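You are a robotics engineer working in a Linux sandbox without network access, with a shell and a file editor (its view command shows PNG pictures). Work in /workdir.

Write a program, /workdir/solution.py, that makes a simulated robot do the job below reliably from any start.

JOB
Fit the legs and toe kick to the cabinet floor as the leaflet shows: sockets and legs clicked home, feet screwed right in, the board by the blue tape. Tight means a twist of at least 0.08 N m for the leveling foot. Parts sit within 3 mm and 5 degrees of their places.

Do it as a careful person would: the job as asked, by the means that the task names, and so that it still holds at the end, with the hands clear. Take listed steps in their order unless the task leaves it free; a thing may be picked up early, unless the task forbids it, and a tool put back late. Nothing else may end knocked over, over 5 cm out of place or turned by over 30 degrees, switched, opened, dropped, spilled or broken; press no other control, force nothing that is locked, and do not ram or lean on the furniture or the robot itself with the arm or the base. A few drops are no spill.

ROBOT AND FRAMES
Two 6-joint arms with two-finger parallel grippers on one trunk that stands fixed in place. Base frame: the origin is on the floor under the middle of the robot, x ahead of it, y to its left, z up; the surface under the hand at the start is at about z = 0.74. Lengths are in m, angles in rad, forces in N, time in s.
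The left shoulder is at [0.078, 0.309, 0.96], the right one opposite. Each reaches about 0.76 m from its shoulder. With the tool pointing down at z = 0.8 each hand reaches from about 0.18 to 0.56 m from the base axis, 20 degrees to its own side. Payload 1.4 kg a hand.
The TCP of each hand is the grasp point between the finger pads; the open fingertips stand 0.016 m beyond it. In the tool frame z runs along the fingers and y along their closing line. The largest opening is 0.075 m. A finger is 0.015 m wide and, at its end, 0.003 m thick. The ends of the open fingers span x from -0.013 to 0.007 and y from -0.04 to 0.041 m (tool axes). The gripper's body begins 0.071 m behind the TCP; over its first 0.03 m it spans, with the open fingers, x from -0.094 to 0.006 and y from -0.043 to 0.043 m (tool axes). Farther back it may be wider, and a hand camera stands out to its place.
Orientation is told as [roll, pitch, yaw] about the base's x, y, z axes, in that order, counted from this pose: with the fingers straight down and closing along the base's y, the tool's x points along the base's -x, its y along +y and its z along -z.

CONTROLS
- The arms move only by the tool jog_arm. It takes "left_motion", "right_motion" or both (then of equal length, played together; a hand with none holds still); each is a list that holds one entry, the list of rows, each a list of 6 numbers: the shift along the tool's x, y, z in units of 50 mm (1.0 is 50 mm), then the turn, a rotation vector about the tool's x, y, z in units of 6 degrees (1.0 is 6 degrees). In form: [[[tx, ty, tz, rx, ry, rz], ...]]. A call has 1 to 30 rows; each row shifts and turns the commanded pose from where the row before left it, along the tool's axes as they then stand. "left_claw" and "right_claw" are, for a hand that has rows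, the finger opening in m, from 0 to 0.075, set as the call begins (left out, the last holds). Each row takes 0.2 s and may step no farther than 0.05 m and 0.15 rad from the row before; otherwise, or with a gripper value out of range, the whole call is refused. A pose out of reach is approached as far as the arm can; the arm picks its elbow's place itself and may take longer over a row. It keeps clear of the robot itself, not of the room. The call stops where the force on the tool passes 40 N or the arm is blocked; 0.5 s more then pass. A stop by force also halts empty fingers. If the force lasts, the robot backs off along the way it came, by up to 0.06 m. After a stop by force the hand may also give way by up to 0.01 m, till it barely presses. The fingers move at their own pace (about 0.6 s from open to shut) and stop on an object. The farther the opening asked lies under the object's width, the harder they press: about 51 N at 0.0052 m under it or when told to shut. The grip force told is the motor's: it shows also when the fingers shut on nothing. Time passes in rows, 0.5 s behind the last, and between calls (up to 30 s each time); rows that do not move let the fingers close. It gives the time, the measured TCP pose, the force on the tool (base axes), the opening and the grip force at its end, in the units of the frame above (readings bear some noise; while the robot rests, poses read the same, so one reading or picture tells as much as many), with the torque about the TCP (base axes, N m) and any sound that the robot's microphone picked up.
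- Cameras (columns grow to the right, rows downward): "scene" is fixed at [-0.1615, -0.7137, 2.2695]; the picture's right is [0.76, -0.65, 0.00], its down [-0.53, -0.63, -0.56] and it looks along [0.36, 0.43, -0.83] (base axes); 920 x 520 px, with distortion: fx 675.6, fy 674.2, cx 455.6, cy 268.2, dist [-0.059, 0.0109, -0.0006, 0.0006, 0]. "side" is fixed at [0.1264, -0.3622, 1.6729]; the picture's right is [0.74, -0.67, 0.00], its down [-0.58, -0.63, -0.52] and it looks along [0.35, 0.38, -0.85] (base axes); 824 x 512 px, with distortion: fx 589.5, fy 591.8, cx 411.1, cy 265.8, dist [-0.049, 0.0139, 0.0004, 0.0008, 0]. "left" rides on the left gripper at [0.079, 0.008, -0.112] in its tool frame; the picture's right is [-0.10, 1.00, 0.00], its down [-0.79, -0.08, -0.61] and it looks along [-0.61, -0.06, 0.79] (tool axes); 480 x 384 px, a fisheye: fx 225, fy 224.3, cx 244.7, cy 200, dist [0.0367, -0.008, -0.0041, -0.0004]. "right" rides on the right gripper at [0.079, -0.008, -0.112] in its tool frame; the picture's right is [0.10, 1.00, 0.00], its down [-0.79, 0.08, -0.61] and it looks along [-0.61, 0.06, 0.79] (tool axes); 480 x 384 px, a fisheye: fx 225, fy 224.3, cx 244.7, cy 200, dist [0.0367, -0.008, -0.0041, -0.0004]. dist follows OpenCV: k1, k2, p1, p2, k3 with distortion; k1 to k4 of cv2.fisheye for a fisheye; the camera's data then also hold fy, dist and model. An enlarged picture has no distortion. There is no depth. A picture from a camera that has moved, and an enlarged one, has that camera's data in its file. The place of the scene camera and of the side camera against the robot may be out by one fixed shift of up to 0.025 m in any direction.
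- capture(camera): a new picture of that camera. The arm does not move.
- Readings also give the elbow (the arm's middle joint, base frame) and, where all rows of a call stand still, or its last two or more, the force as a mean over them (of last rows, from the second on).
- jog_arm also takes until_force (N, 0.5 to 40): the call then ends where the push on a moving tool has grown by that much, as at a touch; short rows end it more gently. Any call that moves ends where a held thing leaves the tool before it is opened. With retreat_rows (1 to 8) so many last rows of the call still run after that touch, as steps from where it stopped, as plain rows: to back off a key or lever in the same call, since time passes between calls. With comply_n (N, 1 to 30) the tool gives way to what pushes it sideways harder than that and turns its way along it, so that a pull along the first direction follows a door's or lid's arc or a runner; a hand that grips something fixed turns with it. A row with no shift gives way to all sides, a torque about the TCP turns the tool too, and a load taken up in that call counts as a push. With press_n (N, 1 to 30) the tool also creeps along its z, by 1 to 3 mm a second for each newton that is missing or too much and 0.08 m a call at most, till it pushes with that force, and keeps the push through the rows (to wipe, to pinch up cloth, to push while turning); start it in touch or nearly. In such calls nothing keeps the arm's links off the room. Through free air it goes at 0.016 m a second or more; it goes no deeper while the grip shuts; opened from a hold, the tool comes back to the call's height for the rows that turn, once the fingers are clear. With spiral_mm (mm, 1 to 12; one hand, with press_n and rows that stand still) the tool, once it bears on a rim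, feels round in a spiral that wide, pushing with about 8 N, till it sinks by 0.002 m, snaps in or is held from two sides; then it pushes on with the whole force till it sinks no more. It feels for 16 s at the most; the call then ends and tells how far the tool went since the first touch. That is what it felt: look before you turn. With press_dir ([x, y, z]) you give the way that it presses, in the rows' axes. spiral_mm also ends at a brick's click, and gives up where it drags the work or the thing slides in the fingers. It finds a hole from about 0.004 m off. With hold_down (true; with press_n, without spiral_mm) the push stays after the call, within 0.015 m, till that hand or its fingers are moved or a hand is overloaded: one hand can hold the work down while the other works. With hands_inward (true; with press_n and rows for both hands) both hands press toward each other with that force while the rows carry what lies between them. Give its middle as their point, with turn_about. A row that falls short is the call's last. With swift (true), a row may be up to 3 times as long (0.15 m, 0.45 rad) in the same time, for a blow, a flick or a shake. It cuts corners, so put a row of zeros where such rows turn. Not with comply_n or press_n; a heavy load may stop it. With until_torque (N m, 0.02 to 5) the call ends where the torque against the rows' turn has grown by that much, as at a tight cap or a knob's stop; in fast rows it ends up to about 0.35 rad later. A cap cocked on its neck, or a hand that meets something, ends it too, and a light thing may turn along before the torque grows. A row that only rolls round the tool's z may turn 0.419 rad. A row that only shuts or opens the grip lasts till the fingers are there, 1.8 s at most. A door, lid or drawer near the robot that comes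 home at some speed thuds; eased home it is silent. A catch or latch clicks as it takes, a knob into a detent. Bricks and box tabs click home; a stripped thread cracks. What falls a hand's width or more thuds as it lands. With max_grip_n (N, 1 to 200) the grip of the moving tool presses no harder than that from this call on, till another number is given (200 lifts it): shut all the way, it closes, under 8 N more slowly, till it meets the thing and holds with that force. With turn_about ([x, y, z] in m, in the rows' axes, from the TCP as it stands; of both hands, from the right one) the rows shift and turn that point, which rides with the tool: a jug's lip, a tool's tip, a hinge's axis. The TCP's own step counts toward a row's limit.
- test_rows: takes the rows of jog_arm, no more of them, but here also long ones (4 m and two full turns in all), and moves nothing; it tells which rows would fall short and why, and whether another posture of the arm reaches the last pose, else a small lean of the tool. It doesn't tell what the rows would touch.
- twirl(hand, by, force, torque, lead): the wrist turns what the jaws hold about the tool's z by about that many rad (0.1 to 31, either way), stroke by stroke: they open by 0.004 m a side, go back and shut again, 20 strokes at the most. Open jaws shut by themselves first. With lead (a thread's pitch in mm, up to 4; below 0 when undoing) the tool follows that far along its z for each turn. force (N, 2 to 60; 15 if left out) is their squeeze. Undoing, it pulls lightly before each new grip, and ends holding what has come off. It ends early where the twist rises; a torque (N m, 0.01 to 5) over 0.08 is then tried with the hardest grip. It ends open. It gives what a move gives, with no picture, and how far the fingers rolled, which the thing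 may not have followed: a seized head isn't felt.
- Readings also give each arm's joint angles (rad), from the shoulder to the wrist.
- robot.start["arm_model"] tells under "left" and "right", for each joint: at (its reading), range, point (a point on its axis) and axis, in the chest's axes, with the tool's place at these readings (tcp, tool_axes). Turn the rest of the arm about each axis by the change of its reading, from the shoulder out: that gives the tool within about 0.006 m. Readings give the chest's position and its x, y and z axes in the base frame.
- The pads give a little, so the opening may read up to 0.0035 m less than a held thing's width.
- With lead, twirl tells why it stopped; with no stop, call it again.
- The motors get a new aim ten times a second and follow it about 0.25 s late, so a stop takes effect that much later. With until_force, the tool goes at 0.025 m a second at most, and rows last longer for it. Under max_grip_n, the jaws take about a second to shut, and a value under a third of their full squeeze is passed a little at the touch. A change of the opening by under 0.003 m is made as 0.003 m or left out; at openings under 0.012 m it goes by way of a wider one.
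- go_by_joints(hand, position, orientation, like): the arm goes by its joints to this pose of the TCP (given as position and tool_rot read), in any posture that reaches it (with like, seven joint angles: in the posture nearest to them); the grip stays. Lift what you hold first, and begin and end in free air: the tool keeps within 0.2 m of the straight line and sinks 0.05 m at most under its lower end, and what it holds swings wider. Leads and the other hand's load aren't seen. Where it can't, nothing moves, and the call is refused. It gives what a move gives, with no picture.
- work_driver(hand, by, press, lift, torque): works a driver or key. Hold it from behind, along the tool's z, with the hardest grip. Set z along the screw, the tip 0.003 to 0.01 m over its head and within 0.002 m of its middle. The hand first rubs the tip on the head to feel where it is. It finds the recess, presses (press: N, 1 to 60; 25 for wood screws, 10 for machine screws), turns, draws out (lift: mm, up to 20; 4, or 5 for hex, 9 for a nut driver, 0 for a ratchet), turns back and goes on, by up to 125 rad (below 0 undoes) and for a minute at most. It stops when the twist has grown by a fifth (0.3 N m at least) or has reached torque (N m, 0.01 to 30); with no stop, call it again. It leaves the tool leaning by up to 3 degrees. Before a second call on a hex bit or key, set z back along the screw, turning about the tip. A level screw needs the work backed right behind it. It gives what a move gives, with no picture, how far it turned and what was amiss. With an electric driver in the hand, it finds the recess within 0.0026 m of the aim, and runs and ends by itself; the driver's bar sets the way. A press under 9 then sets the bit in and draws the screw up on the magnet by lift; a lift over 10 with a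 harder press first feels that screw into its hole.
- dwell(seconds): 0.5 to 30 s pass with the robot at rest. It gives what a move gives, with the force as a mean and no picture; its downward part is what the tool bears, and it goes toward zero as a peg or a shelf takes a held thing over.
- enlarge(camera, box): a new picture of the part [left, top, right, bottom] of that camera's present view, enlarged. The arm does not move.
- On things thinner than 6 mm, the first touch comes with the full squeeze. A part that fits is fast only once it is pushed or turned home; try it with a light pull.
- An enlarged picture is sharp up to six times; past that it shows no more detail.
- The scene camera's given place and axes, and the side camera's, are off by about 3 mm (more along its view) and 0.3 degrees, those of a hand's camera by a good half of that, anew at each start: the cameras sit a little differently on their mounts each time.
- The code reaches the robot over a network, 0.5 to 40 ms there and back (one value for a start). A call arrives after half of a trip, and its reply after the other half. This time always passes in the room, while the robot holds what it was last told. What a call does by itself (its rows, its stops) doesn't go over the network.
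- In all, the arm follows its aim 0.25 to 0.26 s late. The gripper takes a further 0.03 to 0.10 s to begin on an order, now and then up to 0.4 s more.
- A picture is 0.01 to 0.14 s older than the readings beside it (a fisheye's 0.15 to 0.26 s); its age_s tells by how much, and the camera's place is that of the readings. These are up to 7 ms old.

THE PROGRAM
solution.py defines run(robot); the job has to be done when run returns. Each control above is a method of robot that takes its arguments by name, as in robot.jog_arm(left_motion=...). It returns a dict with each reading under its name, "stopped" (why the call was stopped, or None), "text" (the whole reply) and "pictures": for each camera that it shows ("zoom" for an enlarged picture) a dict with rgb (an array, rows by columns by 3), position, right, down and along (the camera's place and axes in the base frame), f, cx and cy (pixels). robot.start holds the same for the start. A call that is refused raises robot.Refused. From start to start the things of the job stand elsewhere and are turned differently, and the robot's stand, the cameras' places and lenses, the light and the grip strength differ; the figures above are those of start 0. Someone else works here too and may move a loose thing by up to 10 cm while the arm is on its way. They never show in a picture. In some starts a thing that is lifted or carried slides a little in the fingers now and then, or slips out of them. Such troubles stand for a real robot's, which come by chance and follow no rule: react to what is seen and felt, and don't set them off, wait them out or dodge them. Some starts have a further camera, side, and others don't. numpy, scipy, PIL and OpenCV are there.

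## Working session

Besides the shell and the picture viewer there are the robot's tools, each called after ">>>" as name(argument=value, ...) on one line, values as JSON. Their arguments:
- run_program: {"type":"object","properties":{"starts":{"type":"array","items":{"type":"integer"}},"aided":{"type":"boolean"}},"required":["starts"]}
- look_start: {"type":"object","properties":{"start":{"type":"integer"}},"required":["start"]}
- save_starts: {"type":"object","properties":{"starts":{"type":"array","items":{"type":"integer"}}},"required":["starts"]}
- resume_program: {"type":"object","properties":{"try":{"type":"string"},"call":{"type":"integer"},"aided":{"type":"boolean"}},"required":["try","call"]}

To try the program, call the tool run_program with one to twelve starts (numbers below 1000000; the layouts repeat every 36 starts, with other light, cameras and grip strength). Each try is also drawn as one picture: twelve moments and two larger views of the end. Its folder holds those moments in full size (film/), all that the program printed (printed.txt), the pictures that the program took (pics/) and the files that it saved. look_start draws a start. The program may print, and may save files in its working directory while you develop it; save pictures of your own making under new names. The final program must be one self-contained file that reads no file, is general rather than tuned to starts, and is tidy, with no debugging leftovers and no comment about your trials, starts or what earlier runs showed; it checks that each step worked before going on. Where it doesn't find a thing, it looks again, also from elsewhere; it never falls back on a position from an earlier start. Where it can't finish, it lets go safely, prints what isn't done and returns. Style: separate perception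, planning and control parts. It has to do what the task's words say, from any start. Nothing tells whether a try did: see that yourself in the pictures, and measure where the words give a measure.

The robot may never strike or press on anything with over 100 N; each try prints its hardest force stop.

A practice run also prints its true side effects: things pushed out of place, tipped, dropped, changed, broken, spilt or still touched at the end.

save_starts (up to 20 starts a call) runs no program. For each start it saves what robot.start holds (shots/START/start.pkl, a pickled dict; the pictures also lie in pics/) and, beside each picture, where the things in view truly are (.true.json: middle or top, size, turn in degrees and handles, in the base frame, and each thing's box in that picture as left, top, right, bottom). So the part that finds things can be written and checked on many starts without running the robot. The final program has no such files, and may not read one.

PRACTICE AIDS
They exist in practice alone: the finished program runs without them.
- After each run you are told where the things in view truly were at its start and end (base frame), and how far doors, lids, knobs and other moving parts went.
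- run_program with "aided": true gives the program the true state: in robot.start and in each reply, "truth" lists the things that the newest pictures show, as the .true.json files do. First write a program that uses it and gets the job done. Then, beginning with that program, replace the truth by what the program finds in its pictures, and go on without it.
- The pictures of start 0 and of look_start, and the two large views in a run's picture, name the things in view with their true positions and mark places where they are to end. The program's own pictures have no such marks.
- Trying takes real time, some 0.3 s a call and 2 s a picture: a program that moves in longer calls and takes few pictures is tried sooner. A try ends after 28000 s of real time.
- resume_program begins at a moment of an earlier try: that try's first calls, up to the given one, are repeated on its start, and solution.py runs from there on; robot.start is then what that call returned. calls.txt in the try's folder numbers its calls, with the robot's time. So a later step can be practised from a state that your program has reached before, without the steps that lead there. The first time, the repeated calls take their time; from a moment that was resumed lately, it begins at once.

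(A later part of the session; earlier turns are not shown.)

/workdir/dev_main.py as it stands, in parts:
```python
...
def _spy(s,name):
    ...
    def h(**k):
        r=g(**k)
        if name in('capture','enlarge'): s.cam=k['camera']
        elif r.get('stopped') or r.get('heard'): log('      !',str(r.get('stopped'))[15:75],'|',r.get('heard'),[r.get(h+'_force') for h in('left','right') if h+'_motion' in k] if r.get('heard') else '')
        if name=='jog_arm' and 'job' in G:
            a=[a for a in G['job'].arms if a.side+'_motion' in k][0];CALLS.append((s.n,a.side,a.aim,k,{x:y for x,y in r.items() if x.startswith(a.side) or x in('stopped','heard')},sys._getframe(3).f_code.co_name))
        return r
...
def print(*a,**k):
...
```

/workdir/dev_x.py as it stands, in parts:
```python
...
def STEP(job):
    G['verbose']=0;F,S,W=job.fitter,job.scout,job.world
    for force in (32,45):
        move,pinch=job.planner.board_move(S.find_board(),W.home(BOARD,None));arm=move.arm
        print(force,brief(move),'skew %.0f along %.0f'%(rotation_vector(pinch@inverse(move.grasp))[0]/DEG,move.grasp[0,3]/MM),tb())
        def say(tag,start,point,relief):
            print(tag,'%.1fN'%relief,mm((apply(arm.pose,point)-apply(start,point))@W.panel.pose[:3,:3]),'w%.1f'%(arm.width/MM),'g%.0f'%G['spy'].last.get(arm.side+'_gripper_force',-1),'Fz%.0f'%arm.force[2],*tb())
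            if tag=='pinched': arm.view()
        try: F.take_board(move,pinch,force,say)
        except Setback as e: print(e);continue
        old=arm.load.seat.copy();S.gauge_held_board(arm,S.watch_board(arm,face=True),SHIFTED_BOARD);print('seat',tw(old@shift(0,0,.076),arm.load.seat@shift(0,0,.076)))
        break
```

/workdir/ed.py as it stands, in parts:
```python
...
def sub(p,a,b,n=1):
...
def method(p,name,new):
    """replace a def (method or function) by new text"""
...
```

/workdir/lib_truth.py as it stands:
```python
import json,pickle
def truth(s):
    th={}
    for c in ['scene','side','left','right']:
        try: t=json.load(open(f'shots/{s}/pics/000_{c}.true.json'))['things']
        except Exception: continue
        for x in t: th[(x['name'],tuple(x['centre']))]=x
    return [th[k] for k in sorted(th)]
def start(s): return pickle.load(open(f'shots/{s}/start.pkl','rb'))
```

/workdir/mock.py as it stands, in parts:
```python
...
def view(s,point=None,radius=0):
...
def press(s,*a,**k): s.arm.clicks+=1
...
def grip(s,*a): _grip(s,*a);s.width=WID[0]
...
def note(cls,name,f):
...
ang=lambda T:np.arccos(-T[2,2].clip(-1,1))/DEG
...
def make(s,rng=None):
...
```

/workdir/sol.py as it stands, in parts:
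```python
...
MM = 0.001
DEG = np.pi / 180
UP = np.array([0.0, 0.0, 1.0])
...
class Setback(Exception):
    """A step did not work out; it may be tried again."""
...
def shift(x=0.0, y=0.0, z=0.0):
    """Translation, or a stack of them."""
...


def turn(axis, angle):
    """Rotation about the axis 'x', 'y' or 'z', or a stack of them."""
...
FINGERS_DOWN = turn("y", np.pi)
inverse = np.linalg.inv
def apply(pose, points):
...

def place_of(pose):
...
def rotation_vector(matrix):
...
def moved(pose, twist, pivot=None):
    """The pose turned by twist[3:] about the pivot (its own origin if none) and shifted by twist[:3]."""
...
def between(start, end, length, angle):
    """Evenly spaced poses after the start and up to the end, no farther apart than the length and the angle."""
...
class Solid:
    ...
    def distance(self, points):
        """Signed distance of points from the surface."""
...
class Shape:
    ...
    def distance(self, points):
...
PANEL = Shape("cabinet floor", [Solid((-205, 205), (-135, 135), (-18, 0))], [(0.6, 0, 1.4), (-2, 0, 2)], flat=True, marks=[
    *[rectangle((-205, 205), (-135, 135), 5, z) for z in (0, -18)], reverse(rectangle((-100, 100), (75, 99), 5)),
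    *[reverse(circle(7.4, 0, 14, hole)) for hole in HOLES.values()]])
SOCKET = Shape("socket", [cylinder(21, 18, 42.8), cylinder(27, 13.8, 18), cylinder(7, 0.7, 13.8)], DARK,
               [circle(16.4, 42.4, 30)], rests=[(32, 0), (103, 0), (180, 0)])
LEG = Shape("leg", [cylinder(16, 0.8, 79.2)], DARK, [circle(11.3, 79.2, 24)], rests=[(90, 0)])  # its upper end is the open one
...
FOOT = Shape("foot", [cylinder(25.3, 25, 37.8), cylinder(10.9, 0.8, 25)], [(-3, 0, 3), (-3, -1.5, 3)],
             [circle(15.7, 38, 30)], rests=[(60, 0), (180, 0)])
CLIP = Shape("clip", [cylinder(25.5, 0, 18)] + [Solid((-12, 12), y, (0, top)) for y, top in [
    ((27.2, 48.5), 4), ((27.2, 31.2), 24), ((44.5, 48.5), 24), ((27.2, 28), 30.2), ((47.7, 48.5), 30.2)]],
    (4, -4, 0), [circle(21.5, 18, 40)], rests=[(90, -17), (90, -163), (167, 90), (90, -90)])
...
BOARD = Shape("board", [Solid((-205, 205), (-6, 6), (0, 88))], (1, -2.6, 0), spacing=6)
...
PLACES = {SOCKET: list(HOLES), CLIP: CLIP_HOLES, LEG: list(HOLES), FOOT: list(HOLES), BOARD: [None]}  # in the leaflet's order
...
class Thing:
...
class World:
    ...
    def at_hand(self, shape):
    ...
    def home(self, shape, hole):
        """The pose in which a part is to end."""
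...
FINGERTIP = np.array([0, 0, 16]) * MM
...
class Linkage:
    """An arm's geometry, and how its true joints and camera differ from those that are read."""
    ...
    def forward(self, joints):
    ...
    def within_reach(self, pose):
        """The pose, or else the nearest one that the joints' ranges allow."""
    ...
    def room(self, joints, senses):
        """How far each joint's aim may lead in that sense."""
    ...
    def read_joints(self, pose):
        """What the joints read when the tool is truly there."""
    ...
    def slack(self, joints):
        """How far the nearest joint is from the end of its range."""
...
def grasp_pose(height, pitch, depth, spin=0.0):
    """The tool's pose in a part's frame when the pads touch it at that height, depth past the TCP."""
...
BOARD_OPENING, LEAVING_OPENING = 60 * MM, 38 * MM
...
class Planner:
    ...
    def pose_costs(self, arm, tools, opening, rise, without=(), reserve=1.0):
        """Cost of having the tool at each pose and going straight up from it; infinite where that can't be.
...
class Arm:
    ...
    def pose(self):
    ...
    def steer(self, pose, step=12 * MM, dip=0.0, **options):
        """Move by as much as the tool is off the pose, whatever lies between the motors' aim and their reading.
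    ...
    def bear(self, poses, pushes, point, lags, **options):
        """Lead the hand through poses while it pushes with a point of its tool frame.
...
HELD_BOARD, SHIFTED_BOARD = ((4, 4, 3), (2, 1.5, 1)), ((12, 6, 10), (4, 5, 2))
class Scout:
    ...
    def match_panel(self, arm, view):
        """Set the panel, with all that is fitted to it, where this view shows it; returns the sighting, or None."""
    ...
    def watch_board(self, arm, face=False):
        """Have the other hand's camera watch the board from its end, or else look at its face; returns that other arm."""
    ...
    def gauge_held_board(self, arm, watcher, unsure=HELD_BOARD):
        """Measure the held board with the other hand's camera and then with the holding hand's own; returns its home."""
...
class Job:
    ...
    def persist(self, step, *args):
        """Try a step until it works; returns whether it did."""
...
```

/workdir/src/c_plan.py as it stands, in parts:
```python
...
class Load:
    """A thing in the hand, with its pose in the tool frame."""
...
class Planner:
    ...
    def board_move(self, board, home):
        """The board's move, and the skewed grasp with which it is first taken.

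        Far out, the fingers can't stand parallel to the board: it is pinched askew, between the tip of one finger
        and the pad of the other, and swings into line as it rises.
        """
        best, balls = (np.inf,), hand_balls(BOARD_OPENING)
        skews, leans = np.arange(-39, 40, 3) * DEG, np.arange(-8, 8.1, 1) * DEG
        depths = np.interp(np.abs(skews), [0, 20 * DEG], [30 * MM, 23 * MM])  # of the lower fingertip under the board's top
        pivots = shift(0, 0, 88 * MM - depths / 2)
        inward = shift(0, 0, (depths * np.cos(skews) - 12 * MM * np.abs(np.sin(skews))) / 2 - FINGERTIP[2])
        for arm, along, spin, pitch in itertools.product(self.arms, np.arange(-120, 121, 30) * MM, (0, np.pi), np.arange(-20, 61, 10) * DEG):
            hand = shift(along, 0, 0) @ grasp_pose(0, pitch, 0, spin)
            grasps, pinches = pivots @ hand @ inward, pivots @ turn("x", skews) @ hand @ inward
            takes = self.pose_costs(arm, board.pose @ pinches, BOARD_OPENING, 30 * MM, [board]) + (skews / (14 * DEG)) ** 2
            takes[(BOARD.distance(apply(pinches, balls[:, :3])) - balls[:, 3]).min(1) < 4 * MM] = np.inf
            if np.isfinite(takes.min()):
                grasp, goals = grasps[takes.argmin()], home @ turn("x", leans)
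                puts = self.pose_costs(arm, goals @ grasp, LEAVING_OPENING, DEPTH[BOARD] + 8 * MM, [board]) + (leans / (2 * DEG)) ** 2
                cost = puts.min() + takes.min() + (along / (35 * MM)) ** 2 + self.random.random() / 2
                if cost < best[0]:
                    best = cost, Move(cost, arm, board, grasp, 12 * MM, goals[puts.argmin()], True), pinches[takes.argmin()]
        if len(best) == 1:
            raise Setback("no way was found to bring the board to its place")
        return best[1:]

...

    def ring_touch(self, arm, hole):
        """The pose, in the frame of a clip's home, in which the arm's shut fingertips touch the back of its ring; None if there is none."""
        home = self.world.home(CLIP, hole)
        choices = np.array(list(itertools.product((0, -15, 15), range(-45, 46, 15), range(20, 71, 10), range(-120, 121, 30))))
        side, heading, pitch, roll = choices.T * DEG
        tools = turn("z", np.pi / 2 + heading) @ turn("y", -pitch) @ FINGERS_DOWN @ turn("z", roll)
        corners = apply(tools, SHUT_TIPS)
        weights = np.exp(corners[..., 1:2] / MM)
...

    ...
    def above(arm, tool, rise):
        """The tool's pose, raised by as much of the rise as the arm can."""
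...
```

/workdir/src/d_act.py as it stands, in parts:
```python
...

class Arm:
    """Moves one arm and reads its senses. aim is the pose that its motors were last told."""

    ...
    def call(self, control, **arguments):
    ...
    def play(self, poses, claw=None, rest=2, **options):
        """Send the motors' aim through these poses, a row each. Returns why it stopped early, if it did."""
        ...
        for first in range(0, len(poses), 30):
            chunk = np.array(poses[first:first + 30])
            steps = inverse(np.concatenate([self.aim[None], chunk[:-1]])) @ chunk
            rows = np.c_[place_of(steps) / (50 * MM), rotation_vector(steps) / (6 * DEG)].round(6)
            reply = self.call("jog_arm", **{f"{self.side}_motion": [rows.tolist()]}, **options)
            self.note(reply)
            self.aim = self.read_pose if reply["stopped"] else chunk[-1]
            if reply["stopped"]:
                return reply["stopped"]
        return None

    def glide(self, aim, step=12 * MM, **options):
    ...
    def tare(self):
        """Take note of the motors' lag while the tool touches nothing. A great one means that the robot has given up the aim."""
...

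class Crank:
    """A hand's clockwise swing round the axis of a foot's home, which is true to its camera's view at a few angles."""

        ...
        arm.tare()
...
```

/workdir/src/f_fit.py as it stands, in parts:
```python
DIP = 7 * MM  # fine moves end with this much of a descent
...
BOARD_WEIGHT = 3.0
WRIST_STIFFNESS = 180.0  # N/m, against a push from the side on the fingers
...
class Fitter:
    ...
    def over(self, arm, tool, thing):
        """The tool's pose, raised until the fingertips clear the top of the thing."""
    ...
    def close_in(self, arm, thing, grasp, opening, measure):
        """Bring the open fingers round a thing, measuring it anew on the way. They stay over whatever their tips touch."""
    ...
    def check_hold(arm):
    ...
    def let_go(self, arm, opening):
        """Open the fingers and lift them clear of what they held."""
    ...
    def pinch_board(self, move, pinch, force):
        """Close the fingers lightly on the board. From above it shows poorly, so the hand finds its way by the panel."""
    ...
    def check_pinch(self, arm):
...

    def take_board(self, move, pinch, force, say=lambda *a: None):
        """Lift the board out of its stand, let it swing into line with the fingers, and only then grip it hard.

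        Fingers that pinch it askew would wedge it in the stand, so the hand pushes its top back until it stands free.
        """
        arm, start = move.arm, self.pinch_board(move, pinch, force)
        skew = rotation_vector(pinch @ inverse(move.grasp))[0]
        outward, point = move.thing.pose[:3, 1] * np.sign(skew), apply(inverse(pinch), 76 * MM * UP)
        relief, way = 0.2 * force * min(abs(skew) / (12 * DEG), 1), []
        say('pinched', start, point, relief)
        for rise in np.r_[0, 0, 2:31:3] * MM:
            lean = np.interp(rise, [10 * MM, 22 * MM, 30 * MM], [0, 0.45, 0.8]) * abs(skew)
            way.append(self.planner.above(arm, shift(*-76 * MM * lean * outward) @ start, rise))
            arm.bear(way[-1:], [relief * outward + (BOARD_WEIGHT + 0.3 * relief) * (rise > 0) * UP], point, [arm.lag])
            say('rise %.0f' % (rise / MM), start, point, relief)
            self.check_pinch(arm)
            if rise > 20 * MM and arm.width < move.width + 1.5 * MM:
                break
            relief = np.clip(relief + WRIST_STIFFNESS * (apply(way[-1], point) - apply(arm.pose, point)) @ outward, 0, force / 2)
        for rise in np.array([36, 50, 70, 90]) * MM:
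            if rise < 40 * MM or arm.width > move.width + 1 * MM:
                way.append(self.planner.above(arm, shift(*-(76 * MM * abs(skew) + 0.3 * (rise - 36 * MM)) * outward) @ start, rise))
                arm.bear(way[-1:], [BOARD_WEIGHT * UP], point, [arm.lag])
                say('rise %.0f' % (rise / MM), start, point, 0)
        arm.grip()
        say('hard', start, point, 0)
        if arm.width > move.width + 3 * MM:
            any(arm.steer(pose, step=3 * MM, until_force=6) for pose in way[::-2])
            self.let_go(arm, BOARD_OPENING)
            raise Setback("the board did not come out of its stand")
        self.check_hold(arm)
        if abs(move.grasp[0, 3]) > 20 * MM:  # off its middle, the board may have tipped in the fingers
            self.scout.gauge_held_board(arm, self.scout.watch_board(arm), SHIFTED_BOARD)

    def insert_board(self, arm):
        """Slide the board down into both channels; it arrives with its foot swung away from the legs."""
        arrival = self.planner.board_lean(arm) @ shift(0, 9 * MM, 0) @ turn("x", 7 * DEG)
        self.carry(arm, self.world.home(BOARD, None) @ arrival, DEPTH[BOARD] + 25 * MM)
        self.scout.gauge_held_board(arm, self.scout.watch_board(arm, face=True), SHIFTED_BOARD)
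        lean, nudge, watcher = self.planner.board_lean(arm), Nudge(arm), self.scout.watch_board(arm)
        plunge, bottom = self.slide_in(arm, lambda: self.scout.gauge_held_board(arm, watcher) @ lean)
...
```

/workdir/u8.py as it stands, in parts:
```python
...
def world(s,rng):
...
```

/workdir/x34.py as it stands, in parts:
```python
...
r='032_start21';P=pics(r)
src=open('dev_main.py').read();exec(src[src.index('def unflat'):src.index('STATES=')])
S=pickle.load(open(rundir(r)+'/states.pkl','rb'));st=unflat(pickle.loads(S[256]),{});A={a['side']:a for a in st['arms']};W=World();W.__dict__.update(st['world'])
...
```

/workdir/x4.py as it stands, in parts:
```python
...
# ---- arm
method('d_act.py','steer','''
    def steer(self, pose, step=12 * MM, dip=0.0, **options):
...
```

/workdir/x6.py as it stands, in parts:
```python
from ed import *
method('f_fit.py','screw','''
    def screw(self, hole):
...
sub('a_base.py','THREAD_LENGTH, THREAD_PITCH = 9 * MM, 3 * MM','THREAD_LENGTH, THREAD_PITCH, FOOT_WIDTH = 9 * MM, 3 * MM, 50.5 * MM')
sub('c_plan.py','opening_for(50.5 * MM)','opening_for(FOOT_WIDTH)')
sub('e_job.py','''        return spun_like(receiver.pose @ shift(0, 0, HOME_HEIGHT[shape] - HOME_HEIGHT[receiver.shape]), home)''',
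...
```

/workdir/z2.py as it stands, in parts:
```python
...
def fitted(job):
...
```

View /workdir/v/a.png

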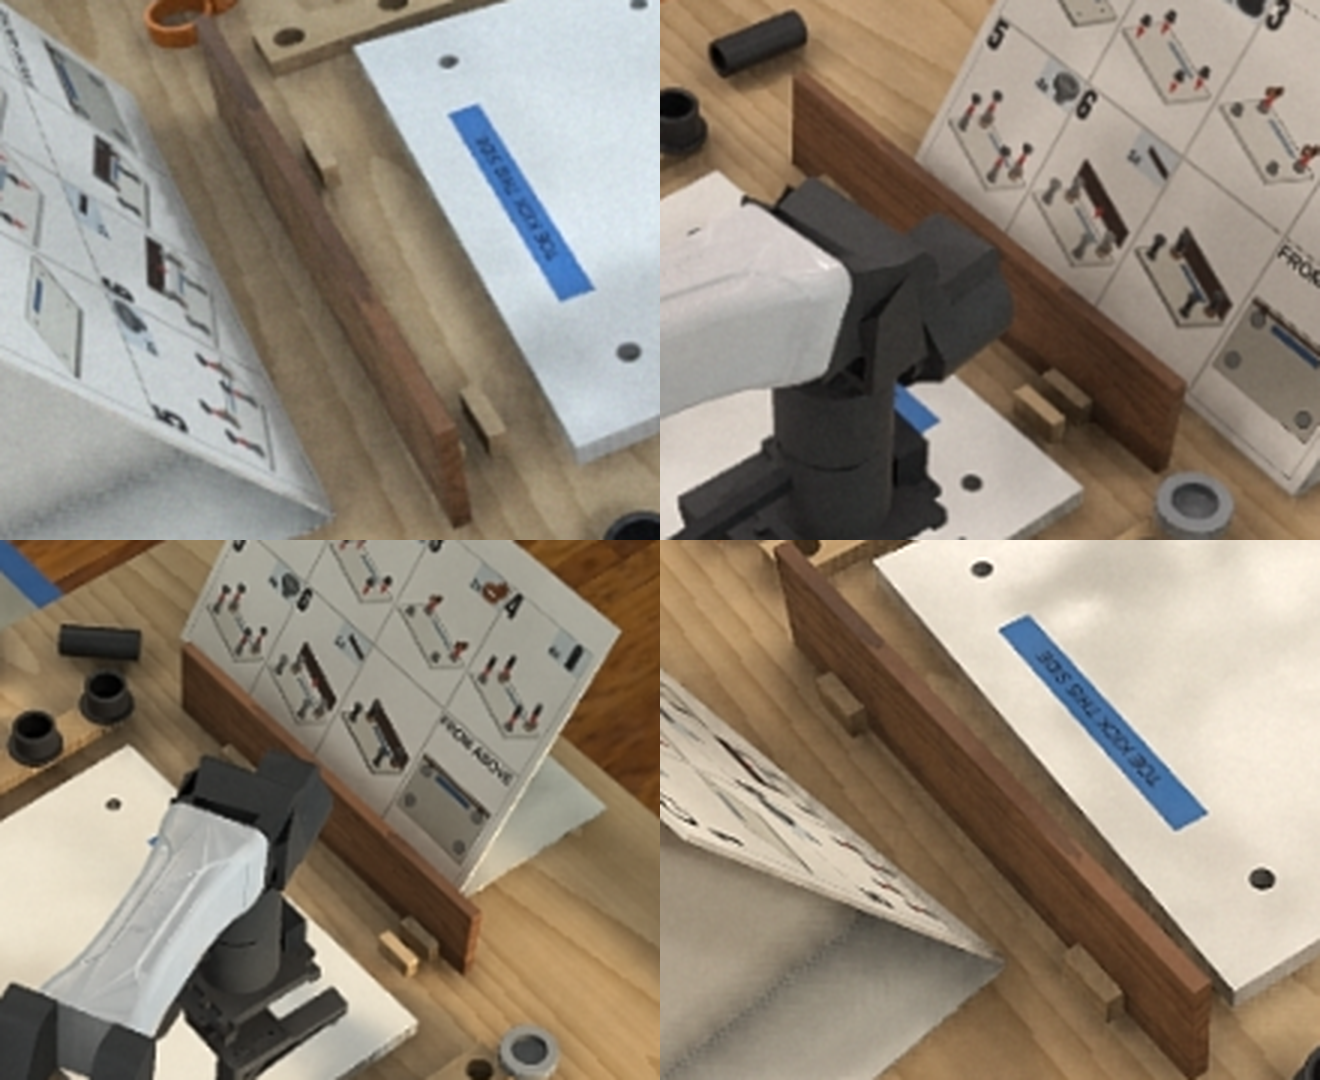

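```bash
cd /workdir; cat > x46.py <<'EOF'
from mock import *
al=np.arange(0,40,1)*DEG
for s in (10,21,28,15,22,8):
    job=make(s);W=job.world;P=job.planner;b=W.at_hand(BOARD)[0]
    print(s,(b.middle/MM).round())
    for mode in ('tilt','swing'):
      for pitch in (0,20,30,40):
        row=[]
        for a in (0,40,80,120,160):
            best=99
            for arm,sg,spin,ps in itertools.product(job.arms,(1,-1),(0,np.pi),(1,-1)):
                if ps<0 and pitch>20: continue
                hand=shift(sg*a*MM,0,0)@grasp_pose(0,ps*pitch*DEG,0,spin);inward=shift(0,0,8*MM-16*MM)
                for d in (1,-1):
                    T=b.pose@shift(0,0,76*MM)@(turn('x',d*al)@hand if mode=='tilt' else hand@turn('x',d*al))@inward
                    c=P.pose_costs(arm,T,BOARD_OPENING,30*MM,[b])
                    if np.isfinite(c).any(): best=min(best,al[np.isfinite(c)][0]/DEG)
            row.append(int(round(best)))
        print('  ',mode,pitch,row,end='')
      print()
EOF
python x46.py
```

```text
10 [668.  20. 784.]
   tilt 0 [34, 30, 27, 24, 23]   tilt 20 [29, 26, 24, 22, 22]   tilt 30 [30, 27, 24, 22, 21]   tilt 40 [27, 24, 22, 21, 21]
   swing 0 [34, 30, 27, 24, 23]   swing 20 [37, 23, 21, 20, 20]   swing 30 [31, 27, 24, 22, 21]   swing 40 [26, 22, 20, 19, 19]
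21 [668.  70. 784.]
   tilt 0 [29, 26, 24, 22, 21]   tilt 20 [25, 23, 22, 22, 21]   tilt 30 [26, 23, 22, 21, 21]   tilt 40 [24, 22, 21, 21, 22]
   swing 0 [29, 26, 24, 22, 21]   swing 20 [22, 21, 20, 20, 20]   swing 30 [26, 23, 21, 20, 20]   swing 40 [22, 20, 19, 19, 19]
28 [668. 120. 784.]
   tilt 0 [25, 23, 22, 21, 21]   tilt 20 [23, 22, 22, 21, 21]   tilt 30 [23, 22, 21, 21, 22]   tilt 40 [22, 21, 21, 22, 24]
   swing 0 [25, 23, 22, 21, 21]   swing 20 [20, 20, 20, 20, 21]   swing 30 [23, 21, 20, 20, 21]   swing 40 [20, 19, 19, 19, 21]
15 [668. 170. 784.]
   tilt 0 [23, 22, 21, 22, 21]   tilt 20 [22, 22, 21, 21, 21]   tilt 30 [21, 21, 21, 22, 22]   tilt 40 [21, 21, 23, 25, 24]
   swing 0 [23, 22, 21, 22, 21]   swing 20 [20, 20, 21, 21, 21]   swing 30 [21, 20, 20, 21, 21]   swing 40 [19, 19, 20, 21, 20]
22 [618.  70. 784.]
   tilt 0 [18, 15, 13, 11, 10]   tilt 20 [12, 10, 10, 10, 10]   tilt 30 [14, 12, 10, 10, 10]   tilt 40 [11, 10, 9, 9, 10]
   swing 0 [18, 15, 13, 11, 10]   swing 20 [11, 9, 9, 8, 9]   swing 30 [14, 11, 10, 9, 9]   swing 40 [10, 9, 8, 8, 9]
8 [618. 170. 784.]
   tilt 0 [12, 11, 10, 10, 10]   tilt 20 [9, 10, 10, 10, 10]   tilt 30 [10, 10, 10, 11, 10]   tilt 40 [9, 9, 10, 12, 12]
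   swing 0 [12, 11, 10, 10, 10]   swing 20 [8, 9, 10, 10, 10]   swing 30 [10, 9, 10, 11, 10]   swing 40 [8, 8, 9, 11, 10]
```

```bash
cd /workdir; cp -r src src_bak11; cat > e2.py <<'EOF'
from ed import *
method('f_fit.py','take_board','''    def take_board(self, move, pinch, force, say=lambda *a: None):
        """Lift the board out of its stand, let it swing into line with the fingers, and only then grip it hard.

        Fingers that pinch it askew would wedge it in the stand, so the hand pushes its top back until it stands free.
        """
        arm = move.arm
        self.pinch_board(move, pinch, force)
        skew = rotation_vector(pinch @ inverse(move.grasp))[0]
        outward, point = move.thing.pose[:3, 1] * np.sign(skew), apply(inverse(pinch), 76 * MM * UP)
        start, relief, wedged = arm.pose, 0.2 * force, arm.width > move.width + 1.5 * MM
        say('pinched', start, point, relief)

        def offset():
            return (apply(arm.pose, point) - apply(start, point)) @ np.c_[outward, UP]

        def pull(out, rise, relief, lift):
            arm.bear([self.planner.above(arm, shift(*out * outward) @ start, rise)], [relief * outward + lift * UP], point, [arm.lag])
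            say('%.0f %.0f' % (out / MM, rise / MM), start, point, relief)
            self.check_pinch(arm)

        for count in range(16 * wedged):
            out, rise = offset()
            if rise > 13 * MM:
                break
            wanted = np.interp(rise, [6 * MM, 14 * MM], [6 * MM, 0])
            if count:
                relief = np.clip(relief + 0.8 * WRIST_STIFFNESS * (wanted - out), 0, force / 2)
            free = out > wanted - 4 * MM
            pull(wanted, max(rise, 0) + 3 * MM * free, relief, (BOARD_WEIGHT + 0.4 * relief) * (free or rise > 2 * MM))
        for share in np.array([0.25, 0.5, 0.75, 1]) if wedged else ():
            pull(-share * 70 * MM * (abs(skew) - 5 * DEG), offset()[1] + 2 * MM, relief * (1 - share ** 2), BOARD_WEIGHT + 0.3 * relief * (1 - share))
        out = offset()[0]
        for count in range(10):
            rise = offset()[1]
            if rise > 30 * MM and arm.width < move.width + 1.5 * MM:
                break
            pull(out, rise + 6 * MM, 0, BOARD_WEIGHT + 1)
        arm.grip()
        say('hard', start, point, 0)
        if arm.width > move.width + 3 * MM:
            arm.steer(start, step=3 * MM, until_force=6)
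            self.let_go(arm, BOARD_OPENING)
            raise Setback("the board did not come out of its stand")
        self.check_hold(arm)
        if abs(move.grasp[0, 3]) > 20 * MM:  # off its middle, the board may have tipped in the fingers
            self.scout.gauge_held_board(arm, self.scout.watch_board(arm), SHIFTED_BOARD)
''')
sub('c_plan.py','np.arange(-39, 40, 3) * DEG','np.arange(-38, 39, 2) * DEG')
sub('c_plan.py','(skews / (14 * DEG)) ** 2','(skews / (6 * DEG)) ** 2')
EOF
python e2.py; sed -i 's/for force in (32,45)/for force in (30,40)/' dev_x.py; cat dev_f.py dev_x.py dev_r.py > dev_y.py; ./dv.sh dev_y.py; python - <<'EOF'
from mock import *
for s in (0,5,10,15,18,21,28,23,27,19,8,22,24,2):
    job=make(s,np.random.default_rng(s));W=job.world;P=job.planner;b=W.at_hand(BOARD)[0];job.persist(job.make_room)
    for sh in (SOCKET,LEG,FOOT,CLIP):
        W.loose=[t for t in W.loose if t.shape is not sh]
        for h in PLACES[sh]: W.fitted[sh,h]=Thing(sh,W.home(sh,h))
    m,g=P.board_move(b,W.home(BOARD,None));q=m.arm.linkage.read_joints(b.pose@g)
    print(s,m.arm.side,'x%.0f p%.0f sk%.0f bend %.2f slack %.2f'%(m.grasp[0,3]/MM,ang(m.grasp),np.linalg.norm(rotation_vector(g@inverse(m.grasp)))/DEG,q[2]-Linkage.BEND,m.arm.linkage.slack(q)))
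EOF
```

```text
0 left x-2 p20 sk22 bend 0.50 slack 0.22
5 left x-6 p40 sk24 bend 0.48 slack 0.33
10 left x-66 p40 sk24 bend 0.48 slack 0.35
15 left x-5 p30 sk26 bend 0.52 slack 0.26
18 left x-7 p40 sk30 bend 0.54 slack 0.18
21 left x-32 p20 sk22 bend 0.52 slack 0.19
28 left x-36 p40 sk28 bend 0.58 slack 0.26Traceback (most recent call last):
  File "<stdin>", line 7, in <module>
  File "sol.py", line 1269, in board_move
    raise Setback("no way was found to bring the board to its place")
m.Setback: no way was found to bring the board to its place
```

>>> resume_program(try="039_start10", call=235, aided=true)

```text
start 10: the program ran to its end; ended at 483 s after 80 calls; force stops 0; side effects: none; picture: runs/049_start10/film.png
truly, at the start (base frame, m): cabinet floor middle [0.479, 0.01, 0.749], turned -94.0 degrees; toe kick clip middle [0.37, -0.42, 0.755], turned 125.0 degrees; toe kick clip middle [0.63, -0.323, 0.755], turned -83.0 degrees; toe kick board middle [0.668, 0.02, 0.784], turned -90.0 degrees; leg socket middle [0.373, 0.288, 0.763], turned -90.0 degrees; cabinet leg middle [0.385, 0.361, 0.756], turned -176.0 degrees; leveling foot middle [0.495, -0.326, 0.759], turned -34.0 degrees; leg socket middle [0.458, 0.288, 0.763], turned -90.0 degrees; cabinet leg middle [0.463, 0.35, 0.78], turned -84.0 degrees; leveling foot middle [0.457, -0.248, 0.759], turned -90.0 degrees; leg socket middle [0.543, 0.288, 0.763], turned -90.0 degrees; cabinet leg middle [0.549, 0.392, 0.756], turned -39.0 degrees; leveling foot middle [0.727, -0.411, 0.759], turned 170.0 degrees; leg socket middle [0.628, 0.288, 0.763], turned -90.0 degrees; cabinet leg middle [0.648, 0.373, 0.78], turned -96.0 degrees; leveling foot middle [0.471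, -0.42, 0.759], turned 48.0 degrees
truly, at the end (base frame, m): cabinet floor middle [0.447, 0.011, 0.749], turned -95.0 degrees; toe kick clip middle [0.524, -0.151, 0.778], turned -94.0 degrees; toe kick clip middle [0.548, 0.159, 0.779], turned -97.0 degrees; toe kick board middle [0.668, 0.031, 0.784], turned -90.0 degrees; leg socket middle [0.536, 0.159, 0.767], turned 164.0 degrees; cabinet leg middle [0.385, 0.361, 0.756], turned -176.0 degrees; leveling foot middle [0.495, -0.326, 0.759], turned -34.0 degrees; leg socket middle [0.458, 0.288, 0.763], turned -90.0 degrees; cabinet leg middle [0.463, 0.35, 0.78], turned -84.0 degrees; leveling foot middle [0.457, -0.248, 0.759], turned -90.0 degrees; leg socket middle [0.512, -0.15, 0.767], turned -134.0 degrees; cabinet leg middle [0.549, 0.392, 0.756], turned -39.0 degrees; leveling foot middle [0.727, -0.411, 0.759], turned 170.0 degrees; leg socket middle [0.628, 0.288, 0.763], turned -90.0 degrees; cabinet leg middle [0.648, 0.373, 0.78], turned -96.0 degrees; leveling foot middle [0.471, -0.42, 0.759], turned 48.0 degrees
30 right board@[671.3 18.4 783.9]/0 c28.7 lean50 al50 final skew 24 along 97 ['668 20 784 t0 y-90 [ 0 88]']
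pinched 6.0N [0.0 0.0 0.0] w17.5 g26 Fz2 665 21 784 t5 y-90 [ 0 89]
6 0 6.0N [3.0 5.6 -0.7] w16.4 g27 Fz3 665 21 784 t5 y-90 [ 0 89]
6 3 6.1N [1.6 4.8 2.6] w16.0 g26 Fz-4 665 21 786 t5 y-90 [ 0 91]
6 6 6.3N [1.1 4.8 4.5] w16.0 g26 Fz-2 665 22 786 t5 y-90 [ 0 92]
6 8 6.5N [-0.1 4.5 9.4] w16.0 g26 Fz-4 665 23 789 t6 y-90 [ 0 97]
3 12 6.3N [-0.7 3.0 14.8] w16.0 g26 Fz-5 665 23 792 t6 y-90 [  0 103]
-6 17 5.9N [-1.2 1.6 17.4] w16.4 g28 Fz-6 664 23 793 t6 y-90 [  0 105]
-12 19 4.7N [-1.0 1.0 19.3] w16.8 g32 Fz-10 664 23 793 t6 y-90 [  0 106]
-17 21 2.8N [0.2 -1.9 23.8] w16.0 g26 Fz-9 664 24 794 t7 y-90 [  0 107]
-23 26 0.0N [-3.0 -20.9 33.5] w0.0 g43 Fz-1 668 26 784 t0 y-90 [ 0 88]
the fingers slid off the board
40 right board@[671.3 24.8 783.9]/0 c29.0 lean50 al50 final skew 24 along 97 ['668 26 784 t0 y-90 [ 0 88]']
pinched 8.0N [0.0 0.0 0.0] w17.9 g32 Fz3 665 27 784 t5 y-90 [ 0 89]
6 0 8.0N [2.2 6.0 -0.6] w16.8 g32 Fz6 665 27 784 t5 y-90 [ 0 89]
6 3 8.0N [0.6 4.5 2.2] w16.8 g31 Fz-5 665 27 785 t5 y-90 [ 0 89]
6 5 8.2N [-0.5 4.3 6.1] w16.8 g30 Fz-5 665 28 787 t5 y-90 [ 0 94]
6 9 8.5N [-1.5 4.0 11.4] w16.4 g30 Fz-3 665 29 790 t5 y-90 [ 0 99]
2 14 8.2N [-2.1 2.9 15.3] w16.8 g30 Fz-5 664 29 791 t6 y-90 [  0 103]
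-6 17 7.6N [-2.0 1.3 18.5] w17.2 g33 Fz-8 664 30 793 t7 y-90 [  0 106]
-12 21 6.1N [-2.0 0.5 20.1] w17.5 g35 Fz-12 664 30 793 t7 y-90 [  0 107]
-17 22 3.6N [-2.4 -1.0 21.3] w17.9 g36 Fz-11 664 30 794 t7 y-90 [  0 107]
-23 23 0.0N [-2.0 -8.7 30.8] w13.7 g30 Fz-5 664 30 794 t7 y-90 [  0 108]
-8 37 0.0N [-6.4 -13.2 45.1] w0.0 g0 Fz0 668 31 784 t1 y-90 [ 0 88]
the fingers slid off the board
t 483 n 315 fitted 12
```

```bash
cd /workdir; grep -n "def locate_board" -A32 src/b_see.py; grep -n "^def \|^class " src/b_see.py; sed -n '/def take_board/,/def insert_board/p' src_bak9/f_fit.py; cat ed.py
```

```text
251:def locate_board(view, guess, covariance, others):
252-    """Like locate; but since some of the board's long edges fit in many places, a middling fit is tried anew from round about."""
253-    best, random = locate(view, BOARD, guess, covariance, others), np.random.default_rng(0)
254-    for twist in random.multivariate_normal(np.zeros(6), 2 * covariance, 6):
255-        if best.match < 0.85:
256-            start = search(view, BOARD, moved(guess, twist, apply(guess, BOARD.middle)), covariance, others, rounds=9)[0]
257-            other = refine(view, BOARD, start, guess, covariance, others)
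258-            best = other if other.match > best.match + 0.05 else best
259-    return best
260-
261-
262-def carried(lever):
263-    """The matrix that takes a twist about one point to the same twist about a point that lies the lever away."""
264-    matrix = np.eye(6)
265-    matrix[:3, 3:] = np.cross(np.eye(3), lever).T
266-    return matrix
267-
268-
269-def pivot_doubt(lever, millimetres, degrees, frame=np.eye(4)):
270-    """Covariance of a thing's twist when it may shift, and turn about a pivot from which it lies the lever away."""
271-    return carried(lever) @ doubt(millimetres, degrees, frame) @ carried(lever).T
272-
273-
274-def camera_doubt(view, point, millimetres, degrees):
275-    """Covariance of a thing's seeming twist about a point, when the camera's own pose is in doubt."""
276-    return pivot_doubt(point - view.eye, millimetres, degrees)
277-
278-
279-def from_above(view, image, xs, ys, height):
280-    """The image laid out on a level grid, and the mask of the cells that the view shows."""
281-    pixels = view.project(np.stack(np.broadcast_arrays(xs[None], ys[:, None], height), -1))
282-    return sample(image, pixels), sample(view.open, pixels)
283-
8:def picture_pose(picture):
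15:class View:
96:def sample(image, pixels):
104:class Outline:
153:class Sighting:
164:def doubt(millimetres, degrees, frame=np.eye(4)):
171:def search(view, shape, pose, covariance, others=(), rounds=7, count=500):
201:def find_edges(view, outline, reach):
218:def refine(view, shape, pose, guess, covariance, others=()):
241:def locate(view, shape, guess, covariance, others=()):
251:def locate_board(view, guess, covariance, others):
262:def carried(lever):
269:def pivot_doubt(lever, millimetres, degrees, frame=np.eye(4)):
274:def camera_doubt(view, point, millimetres, degrees):
279:def from_above(view, image, xs, ys, height):
285:def guess_panel(view, count=4):
307:def blobs(view, shape, middle, span, known):
325:def identify(view, shapes, spot, support, others, least=0.62):
345:def identify_askew(view, shapes, spot, support, others):
360:def has_colour(view, shape, pose, others):
374:def tell_ends(view, leg, others):
388:def find_channel(view, home, others):
400:def calibrate(panel_pose, looks):
430:def find_rack(panel, sockets):
    def take_board(self, move, pinch):
        """Pinch the board, let it swing into line with the fingers as it rises out of its stand, and only then grip it hard.

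        From above the board shows poorly, so the hand finds its way by the panel.
        """
        arm, board = move.arm, move.thing
        local = inverse(self.world.panel.pose) @ board.pose

        def measure(again):
            self.scout.match_panel(arm, arm.view())
            board.pose = self.world.panel.pose @ local

        self.close_in(arm, board, pinch, BOARD_OPENING, measure)
        way, inward = [arm.pose], -self.world.panel.pose[:3, 1]
        arm.grip(30)
        self.world.loose.remove(board)
        arm.load = Load(board, inverse(move.grasp), move.width)
        for rise in np.arange(0, 97, 6) * MM:
            if rise < 40 * MM or arm.width > move.width + 1 * MM:
                way.append(self.planner.above(arm, shift(*0.6 * max(rise - 30 * MM, 0) * inward) @ way[0], rise))
                arm.steer(way[-1], step=3 * MM, rest=1)
        arm.grip()
        if arm.width > move.width + 3 * MM:
            any(arm.steer(pose, step=3 * MM, until_force=6) for pose in way[::-1])
            self.let_go(arm, BOARD_OPENING)
            raise Setback("the board did not come out of its stand")
        self.check_hold(arm)
        if abs(move.grasp[0, 3]) > 20 * MM:  # off its middle, the board may have tipped in the fingers
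            self.scout.gauge_held_board(arm, self.scout.watch_board(arm), tip=6)

    def insert_board(self, arm):
import re
def sub(p,a,b,n=1):
    p='/workdir/src/'+p if '.' in p and not p.startswith('dev') else '/workdir/'+p
    s=open(p).read();assert s.count(a)>=1,('missing',a[:60]);assert n==0 or s.count(a)==n,('count',s.count(a),a[:60]);open(p,'w').write(s.replace(a,b))
def method(p,name,new):
    """replace a def (method or function) by new text"""
    p='/workdir/src/'+p;L=open(p).read().split('\n')
    idx=[i for i,l in enumerate(L) if re.match(r'\s*def %s\('%name,l)];assert len(idx)==1,(name,idx)
    i=idx[0];ind=len(L[i])-len(L[i].lstrip());j=i+1
    while j<len(L) and (not L[j].strip() or len(L[j])-len(L[j].lstrip())>ind): j+=1
    while not L[j-1].strip(): j-=1
    while L[i-1].strip().startswith('@'): i-=1
    if not new.strip(): j+=1
    L[i:j]=new.strip('\n').split('\n') if new.strip() else [];open(p,'w').write('\n'.join(L))
```

```bash
cd /workdir; cat > e2.py <<'EOF'
from ed import *
sub('c_plan.py','np.arange(-38, 39, 2) * DEG','np.arange(-39, 40, 3) * DEG')
sub('c_plan.py','(skews / (6 * DEG)) ** 2','(skews / (14 * DEG)) ** 2')
sub('d_act.py','''            chunk = np.array(poses[first:first + 30])
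            steps = inverse(np.concatenate([self.aim[None], chunk[:-1]])) @ chunk
            rows = np.c_[place_of(steps) / (50 * MM), rotation_vector(steps) / (6 * DEG)].round(6)
            reply = self.call("jog_arm", **{f"{self.side}_motion": [rows.tolist()]}, **options)
            self.note(reply)
            self.aim = self.read_pose if reply["stopped"] else chunk[-1]
            if reply["stopped"]:
                return reply["stopped"]
        return None
''','''            if stopped := jog({self: poses[first:first + 30]}, **options):
                return stopped
        return None
''')
sub('d_act.py','''class Arm:
''','''def jog(ways, **options):
    """Send the motors' aim of one arm, or of both at once, through poses. Returns why it stopped early, if it did."""
    for arm, poses in ways.items():
        steps = inverse(np.array([arm.aim, *poses[:-1]])) @ np.array(poses)
        rows = np.c_[place_of(steps) / (50 * MM), rotation_vector(steps) / (6 * DEG)]
        options[f"{arm.side}_motion"] = [rows.round(6).tolist()]
    reply = next(iter(ways)).call("jog_arm", **options)
    for arm, poses in ways.items():
        arm.note(reply)
        arm.aim = arm.read_pose if reply["stopped"] else poses[-1]
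    return reply["stopped"]


class Arm:
''')
method('d_act.py','bear','''    def aim_for(self, pose, push, point, lag):
        """The aim with which the hand is at a pose while it pushes with a point of its tool frame.

        It leads by as much as the joints give; the push is cut down where the wrist has no room for that.
        """
        linkage = self.linkage
        joints = linkage.read_joints(pose)
        torques = linkage.torques(joints, push, point)
        torques *= np.clip((linkage.room(joints, torques) / (linkage.MOTOR_GIVE * np.abs(torques) + 1e-9))[3:].min(), 0, 1)
        self.bend = linkage.LINK_GIVE * torques
        return moved(linkage.forward(joints + linkage.MOTOR_GIVE * torques + self.bend), lag)

    def bear(self, poses, pushes, point, lags, **options):
        """Lead the hand through poses while it pushes with a point of its tool frame."""
        aims = [self.aim_for(pose, push, point, lag) for pose, push, lag in zip(poses, pushes, lags)]
        return self.play(between(self.aim, aims[0], (3 + np.linalg.norm(pushes[0]) / 5) * MM, 4 * DEG) + aims[1:], **options)
''')
sub('d_act.py','''class Crank:
''','''class Clamp:
    """Both hands, holding the board by its ends between their shut fingertips. Each presses in its own direction."""

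    def __init__(self, inwards):
        for arm in inwards:
            arm.tare()
        self.inwards, self.starts, self.state = inwards, {arm: arm.pose for arm in inwards}, np.zeros(6)

    def miss(self, arm):
        """How far the fingertips are short of their place."""
        return apply(self.starts[arm], FINGERTIP) + self.state[:3] + self.state[3] * self.inwards[arm] - apply(arm.pose, FINGERTIP)

    def go(self, offset, closing, squeeze, lift, rows=8):
        """Shift both hands by an offset from their start, each closer to the other by so much, and with these forces."""
        states = np.linspace(self.state, np.r_[offset, closing, squeeze, lift], rows + 1)[np.r_[1:rows + 1, rows, rows]]
        self.state = states[-1]
        if jog({arm: [arm.linkage.within_reach(arm.aim_for(shift(*state[:3] + state[3] * inward) @ self.starts[arm],
                                                           state[4] * inward + state[5] * UP, FINGERTIP, arm.lag)) for state in states]
                for arm, inward in self.inwards.items()}):
            raise Setback("the hands were stopped while they held the board")

    def trim(self):
        """Make up, from the next move on, for what each hand is off its place across the squeeze."""
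        for arm, inward in self.inwards.items():
            arm.lag[:3] += self.miss(arm) - (self.miss(arm) @ inward) * inward


class Crank:
''')
sub('c_plan.py','''    def ring_touch(''','''    def end_touch(self, arm, board):
        """The pose, in the board's frame, in which the arm's shut fingertips touch its end, and the direction in which they press."""
        side, near = np.sign(apply(inverse(board.pose), arm.linkage.base)[:2] - apply(inverse(board.pose), np.r_[0, 0, 0.0])[:2] * [1, 0])
        choices = np.array(list(itertools.product(range(0, 61, 5), range(16, 45, 4), (-90, 90))))
        lean, toe, spin = choices.T * DEG
        tools = turn("x", -near * lean) @ turn("y", side * toe) @ turn("z", spin) @ FINGERS_DOWN
        tools = shift(side * 208 * MM, 0, 75 * MM) @ tools @ shift(*-FINGERTIP)
        costs = self.pose_costs(arm, board.pose @ shift(side * 6 * MM, 0, 0) @ tools, 0.0, 35 * MM) + (toe / (25 * DEG)) ** 2
        if np.isinf(costs.min()):
            raise Setback(f"the {arm.side} hand can't reach its end of the board")
        return tools[costs.argmin()], -side * np.array([1.0, 0, 0])

    def ring_touch(''')
method('f_fit.py','check_pinch','')
method('f_fit.py','pinch_board','''    def follow_panel(self, arm, board):
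        """From above the board shows poorly, so a hand finds its way to it by the panel."""
        local = inverse(self.world.panel.pose) @ board.pose
        self.scout.match_panel(arm, arm.view())
        board.pose = self.world.panel.pose @ local

    def unstand(self, board, squeeze=14.0, say=lambda *a: None):
        """Lift the board out of its stand by its ends, and stand it on the table nearer to the panel."""
        touches = {arm: self.planner.end_touch(arm, board) for arm in self.scout.arms}
        inward = board.pose[:3, 1] * -np.sign(board.pose[:3, 1] @ self.world.panel.pose[:3, 1])
        gap = PANEL.distance(apply(inverse(self.world.panel.pose), apply(board.pose, BOARD.corners))).min()
        draw, rise = np.clip(gap - 8 * MM, 26 * MM, 40 * MM) * inward, 29 * MM * UP
        for arm, (touch, way) in touches.items():
            self.scout.go(arm, arm.linkage.read_joints(shift(0, 0, 25 * MM) @ board.pose @ shift(*-12 * MM * way) @ touch), 0.0, alone=False)
            for back in (9 * MM, 5 * MM, 5 * MM):
                self.follow_panel(arm, board)
                arm.steer(board.pose @ shift(*-back * way) @ touch, 5 * MM, DIP, until_force=8)
        clamp = Clamp({arm: board.pose[:3, :3] @ way for arm, (_, way) in touches.items()})
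        say('near', clamp)
        for tag, state in (('touch', (0 * UP, 5 * MM, 3, 0, 4)), ('squeeze', (0 * UP, 5 * MM, squeeze, 0)), ('up', (rise / 2, 5 * MM, squeeze, 1.5)),
                           ('up', (rise, 5 * MM, squeeze, 1.5)), ('in', (rise + draw, 5 * MM, squeeze, 1.5)),
                           ('down', (rise / 5 + draw, 5 * MM, squeeze, 1.5)), ('down', (draw - 2 * MM * UP, 5 * MM, squeeze, -0.5)),
                           ('ease', (draw - 2 * MM * UP, 5 * MM, 0, 0)), ('off', (draw, -10 * MM, 0, 0))):
            clamp.go(*state)
            say(tag, clamp)
        board.pose = shift(*draw) @ board.pose
''')
method('f_fit.py','take_board','''    def take_board(self, move, pinch):
        """Pinch the board lightly, so that it swings into line with the fingers, and only then grip it hard and lift it.

        Returns False if its stand keeps it from swinging.
        """
        arm, board = move.arm, move.thing
        self.close_in(arm, board, pinch, BOARD_OPENING, lambda again: self.follow_panel(arm, board))
        arm.grip(25)
        if arm.width > move.width + 1.5 * MM:
            arm.play([], claw=BOARD_OPENING, rest=4)
            arm.steer(self.over(arm, arm.pose, board), step=8 * MM)
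            return False
        self.world.loose.remove(board)
        arm.load = Load(board, inverse(move.grasp), move.width)
        arm.grip()
        arm.steer(self.planner.above(arm, arm.pose, 36 * MM), step=3 * MM)
        self.check_hold(arm)
        if abs(move.grasp[0, 3]) > 20 * MM:  # off its middle, the board may have tipped in the fingers
            self.scout.gauge_held_board(arm, self.scout.watch_board(arm), SHIFTED_BOARD)
        return True
''')
sub('dev_main.py',"""            a=[a for a in G['job'].arms if a.side+'_motion' in k][0];CALLS.append((s.n,a.side,a.aim,k,{x:y for x,y in r.items() if x.startswith(a.side) or x in('stopped','heard')},sys._getframe(3).f_code.co_name))""",
"""            a=[a for a in G['job'].arms if a.side+'_motion' in k][0];CALLS.append((s.n,a.side,a.aim,k,{x:y for x,y in r.items() if x.startswith(a.side) or x in('stopped','heard')},sys._getframe(4).f_code.co_name))""")
EOF
python e2.py; ./mk.sh; python - <<'EOF'
from mock import *
for s in (0,5,10,15,18,21,28,8,12,20,22,24,35,7,17,23):
  for r in (None,1):
    job=make(s,r and np.random.default_rng(s));W=job.world;P=job.planner;b=W.at_hand(BOARD)[0];job.persist(job.make_room)
    for sh in (SOCKET,LEG,FOOT,CLIP):
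        W.loose=[t for t in W.loose if t.shape is not sh]
        for h in PLACES[sh]: W.fitted[sh,h]=Thing(sh,W.home(sh,h))
    out=[s,'gap %.0f'%(PANEL.distance(apply(inverse(W.panel.pose),apply(b.pose,BOARD.corners))).min()/MM)]
    for a in job.arms:
        try:
            T,w=P.end_touch(a,b);q=a.linkage.read_joints(b.pose@T);out+=[a.side[0],(T[0,3]/MM).round(),T[:3,2].round(2),'bend %.2f sl %.2f'%(q[2]-Linkage.BEND,a.linkage.slack(q))]
        except Setback as e: out.append(a.side[0]+' NO')
    print(*out)
EOF
```

```text
Traceback (most recent call last):
  File "<stdin>", line 1, in <module>
  File "/workdir/mock.py", line 30, in <module>
    _pb=Fitter.pinch_board
        ^^^^^^^^^^^^^^^^^^
AttributeError: type object 'Fitter' has no attribute 'pinch_board'
```

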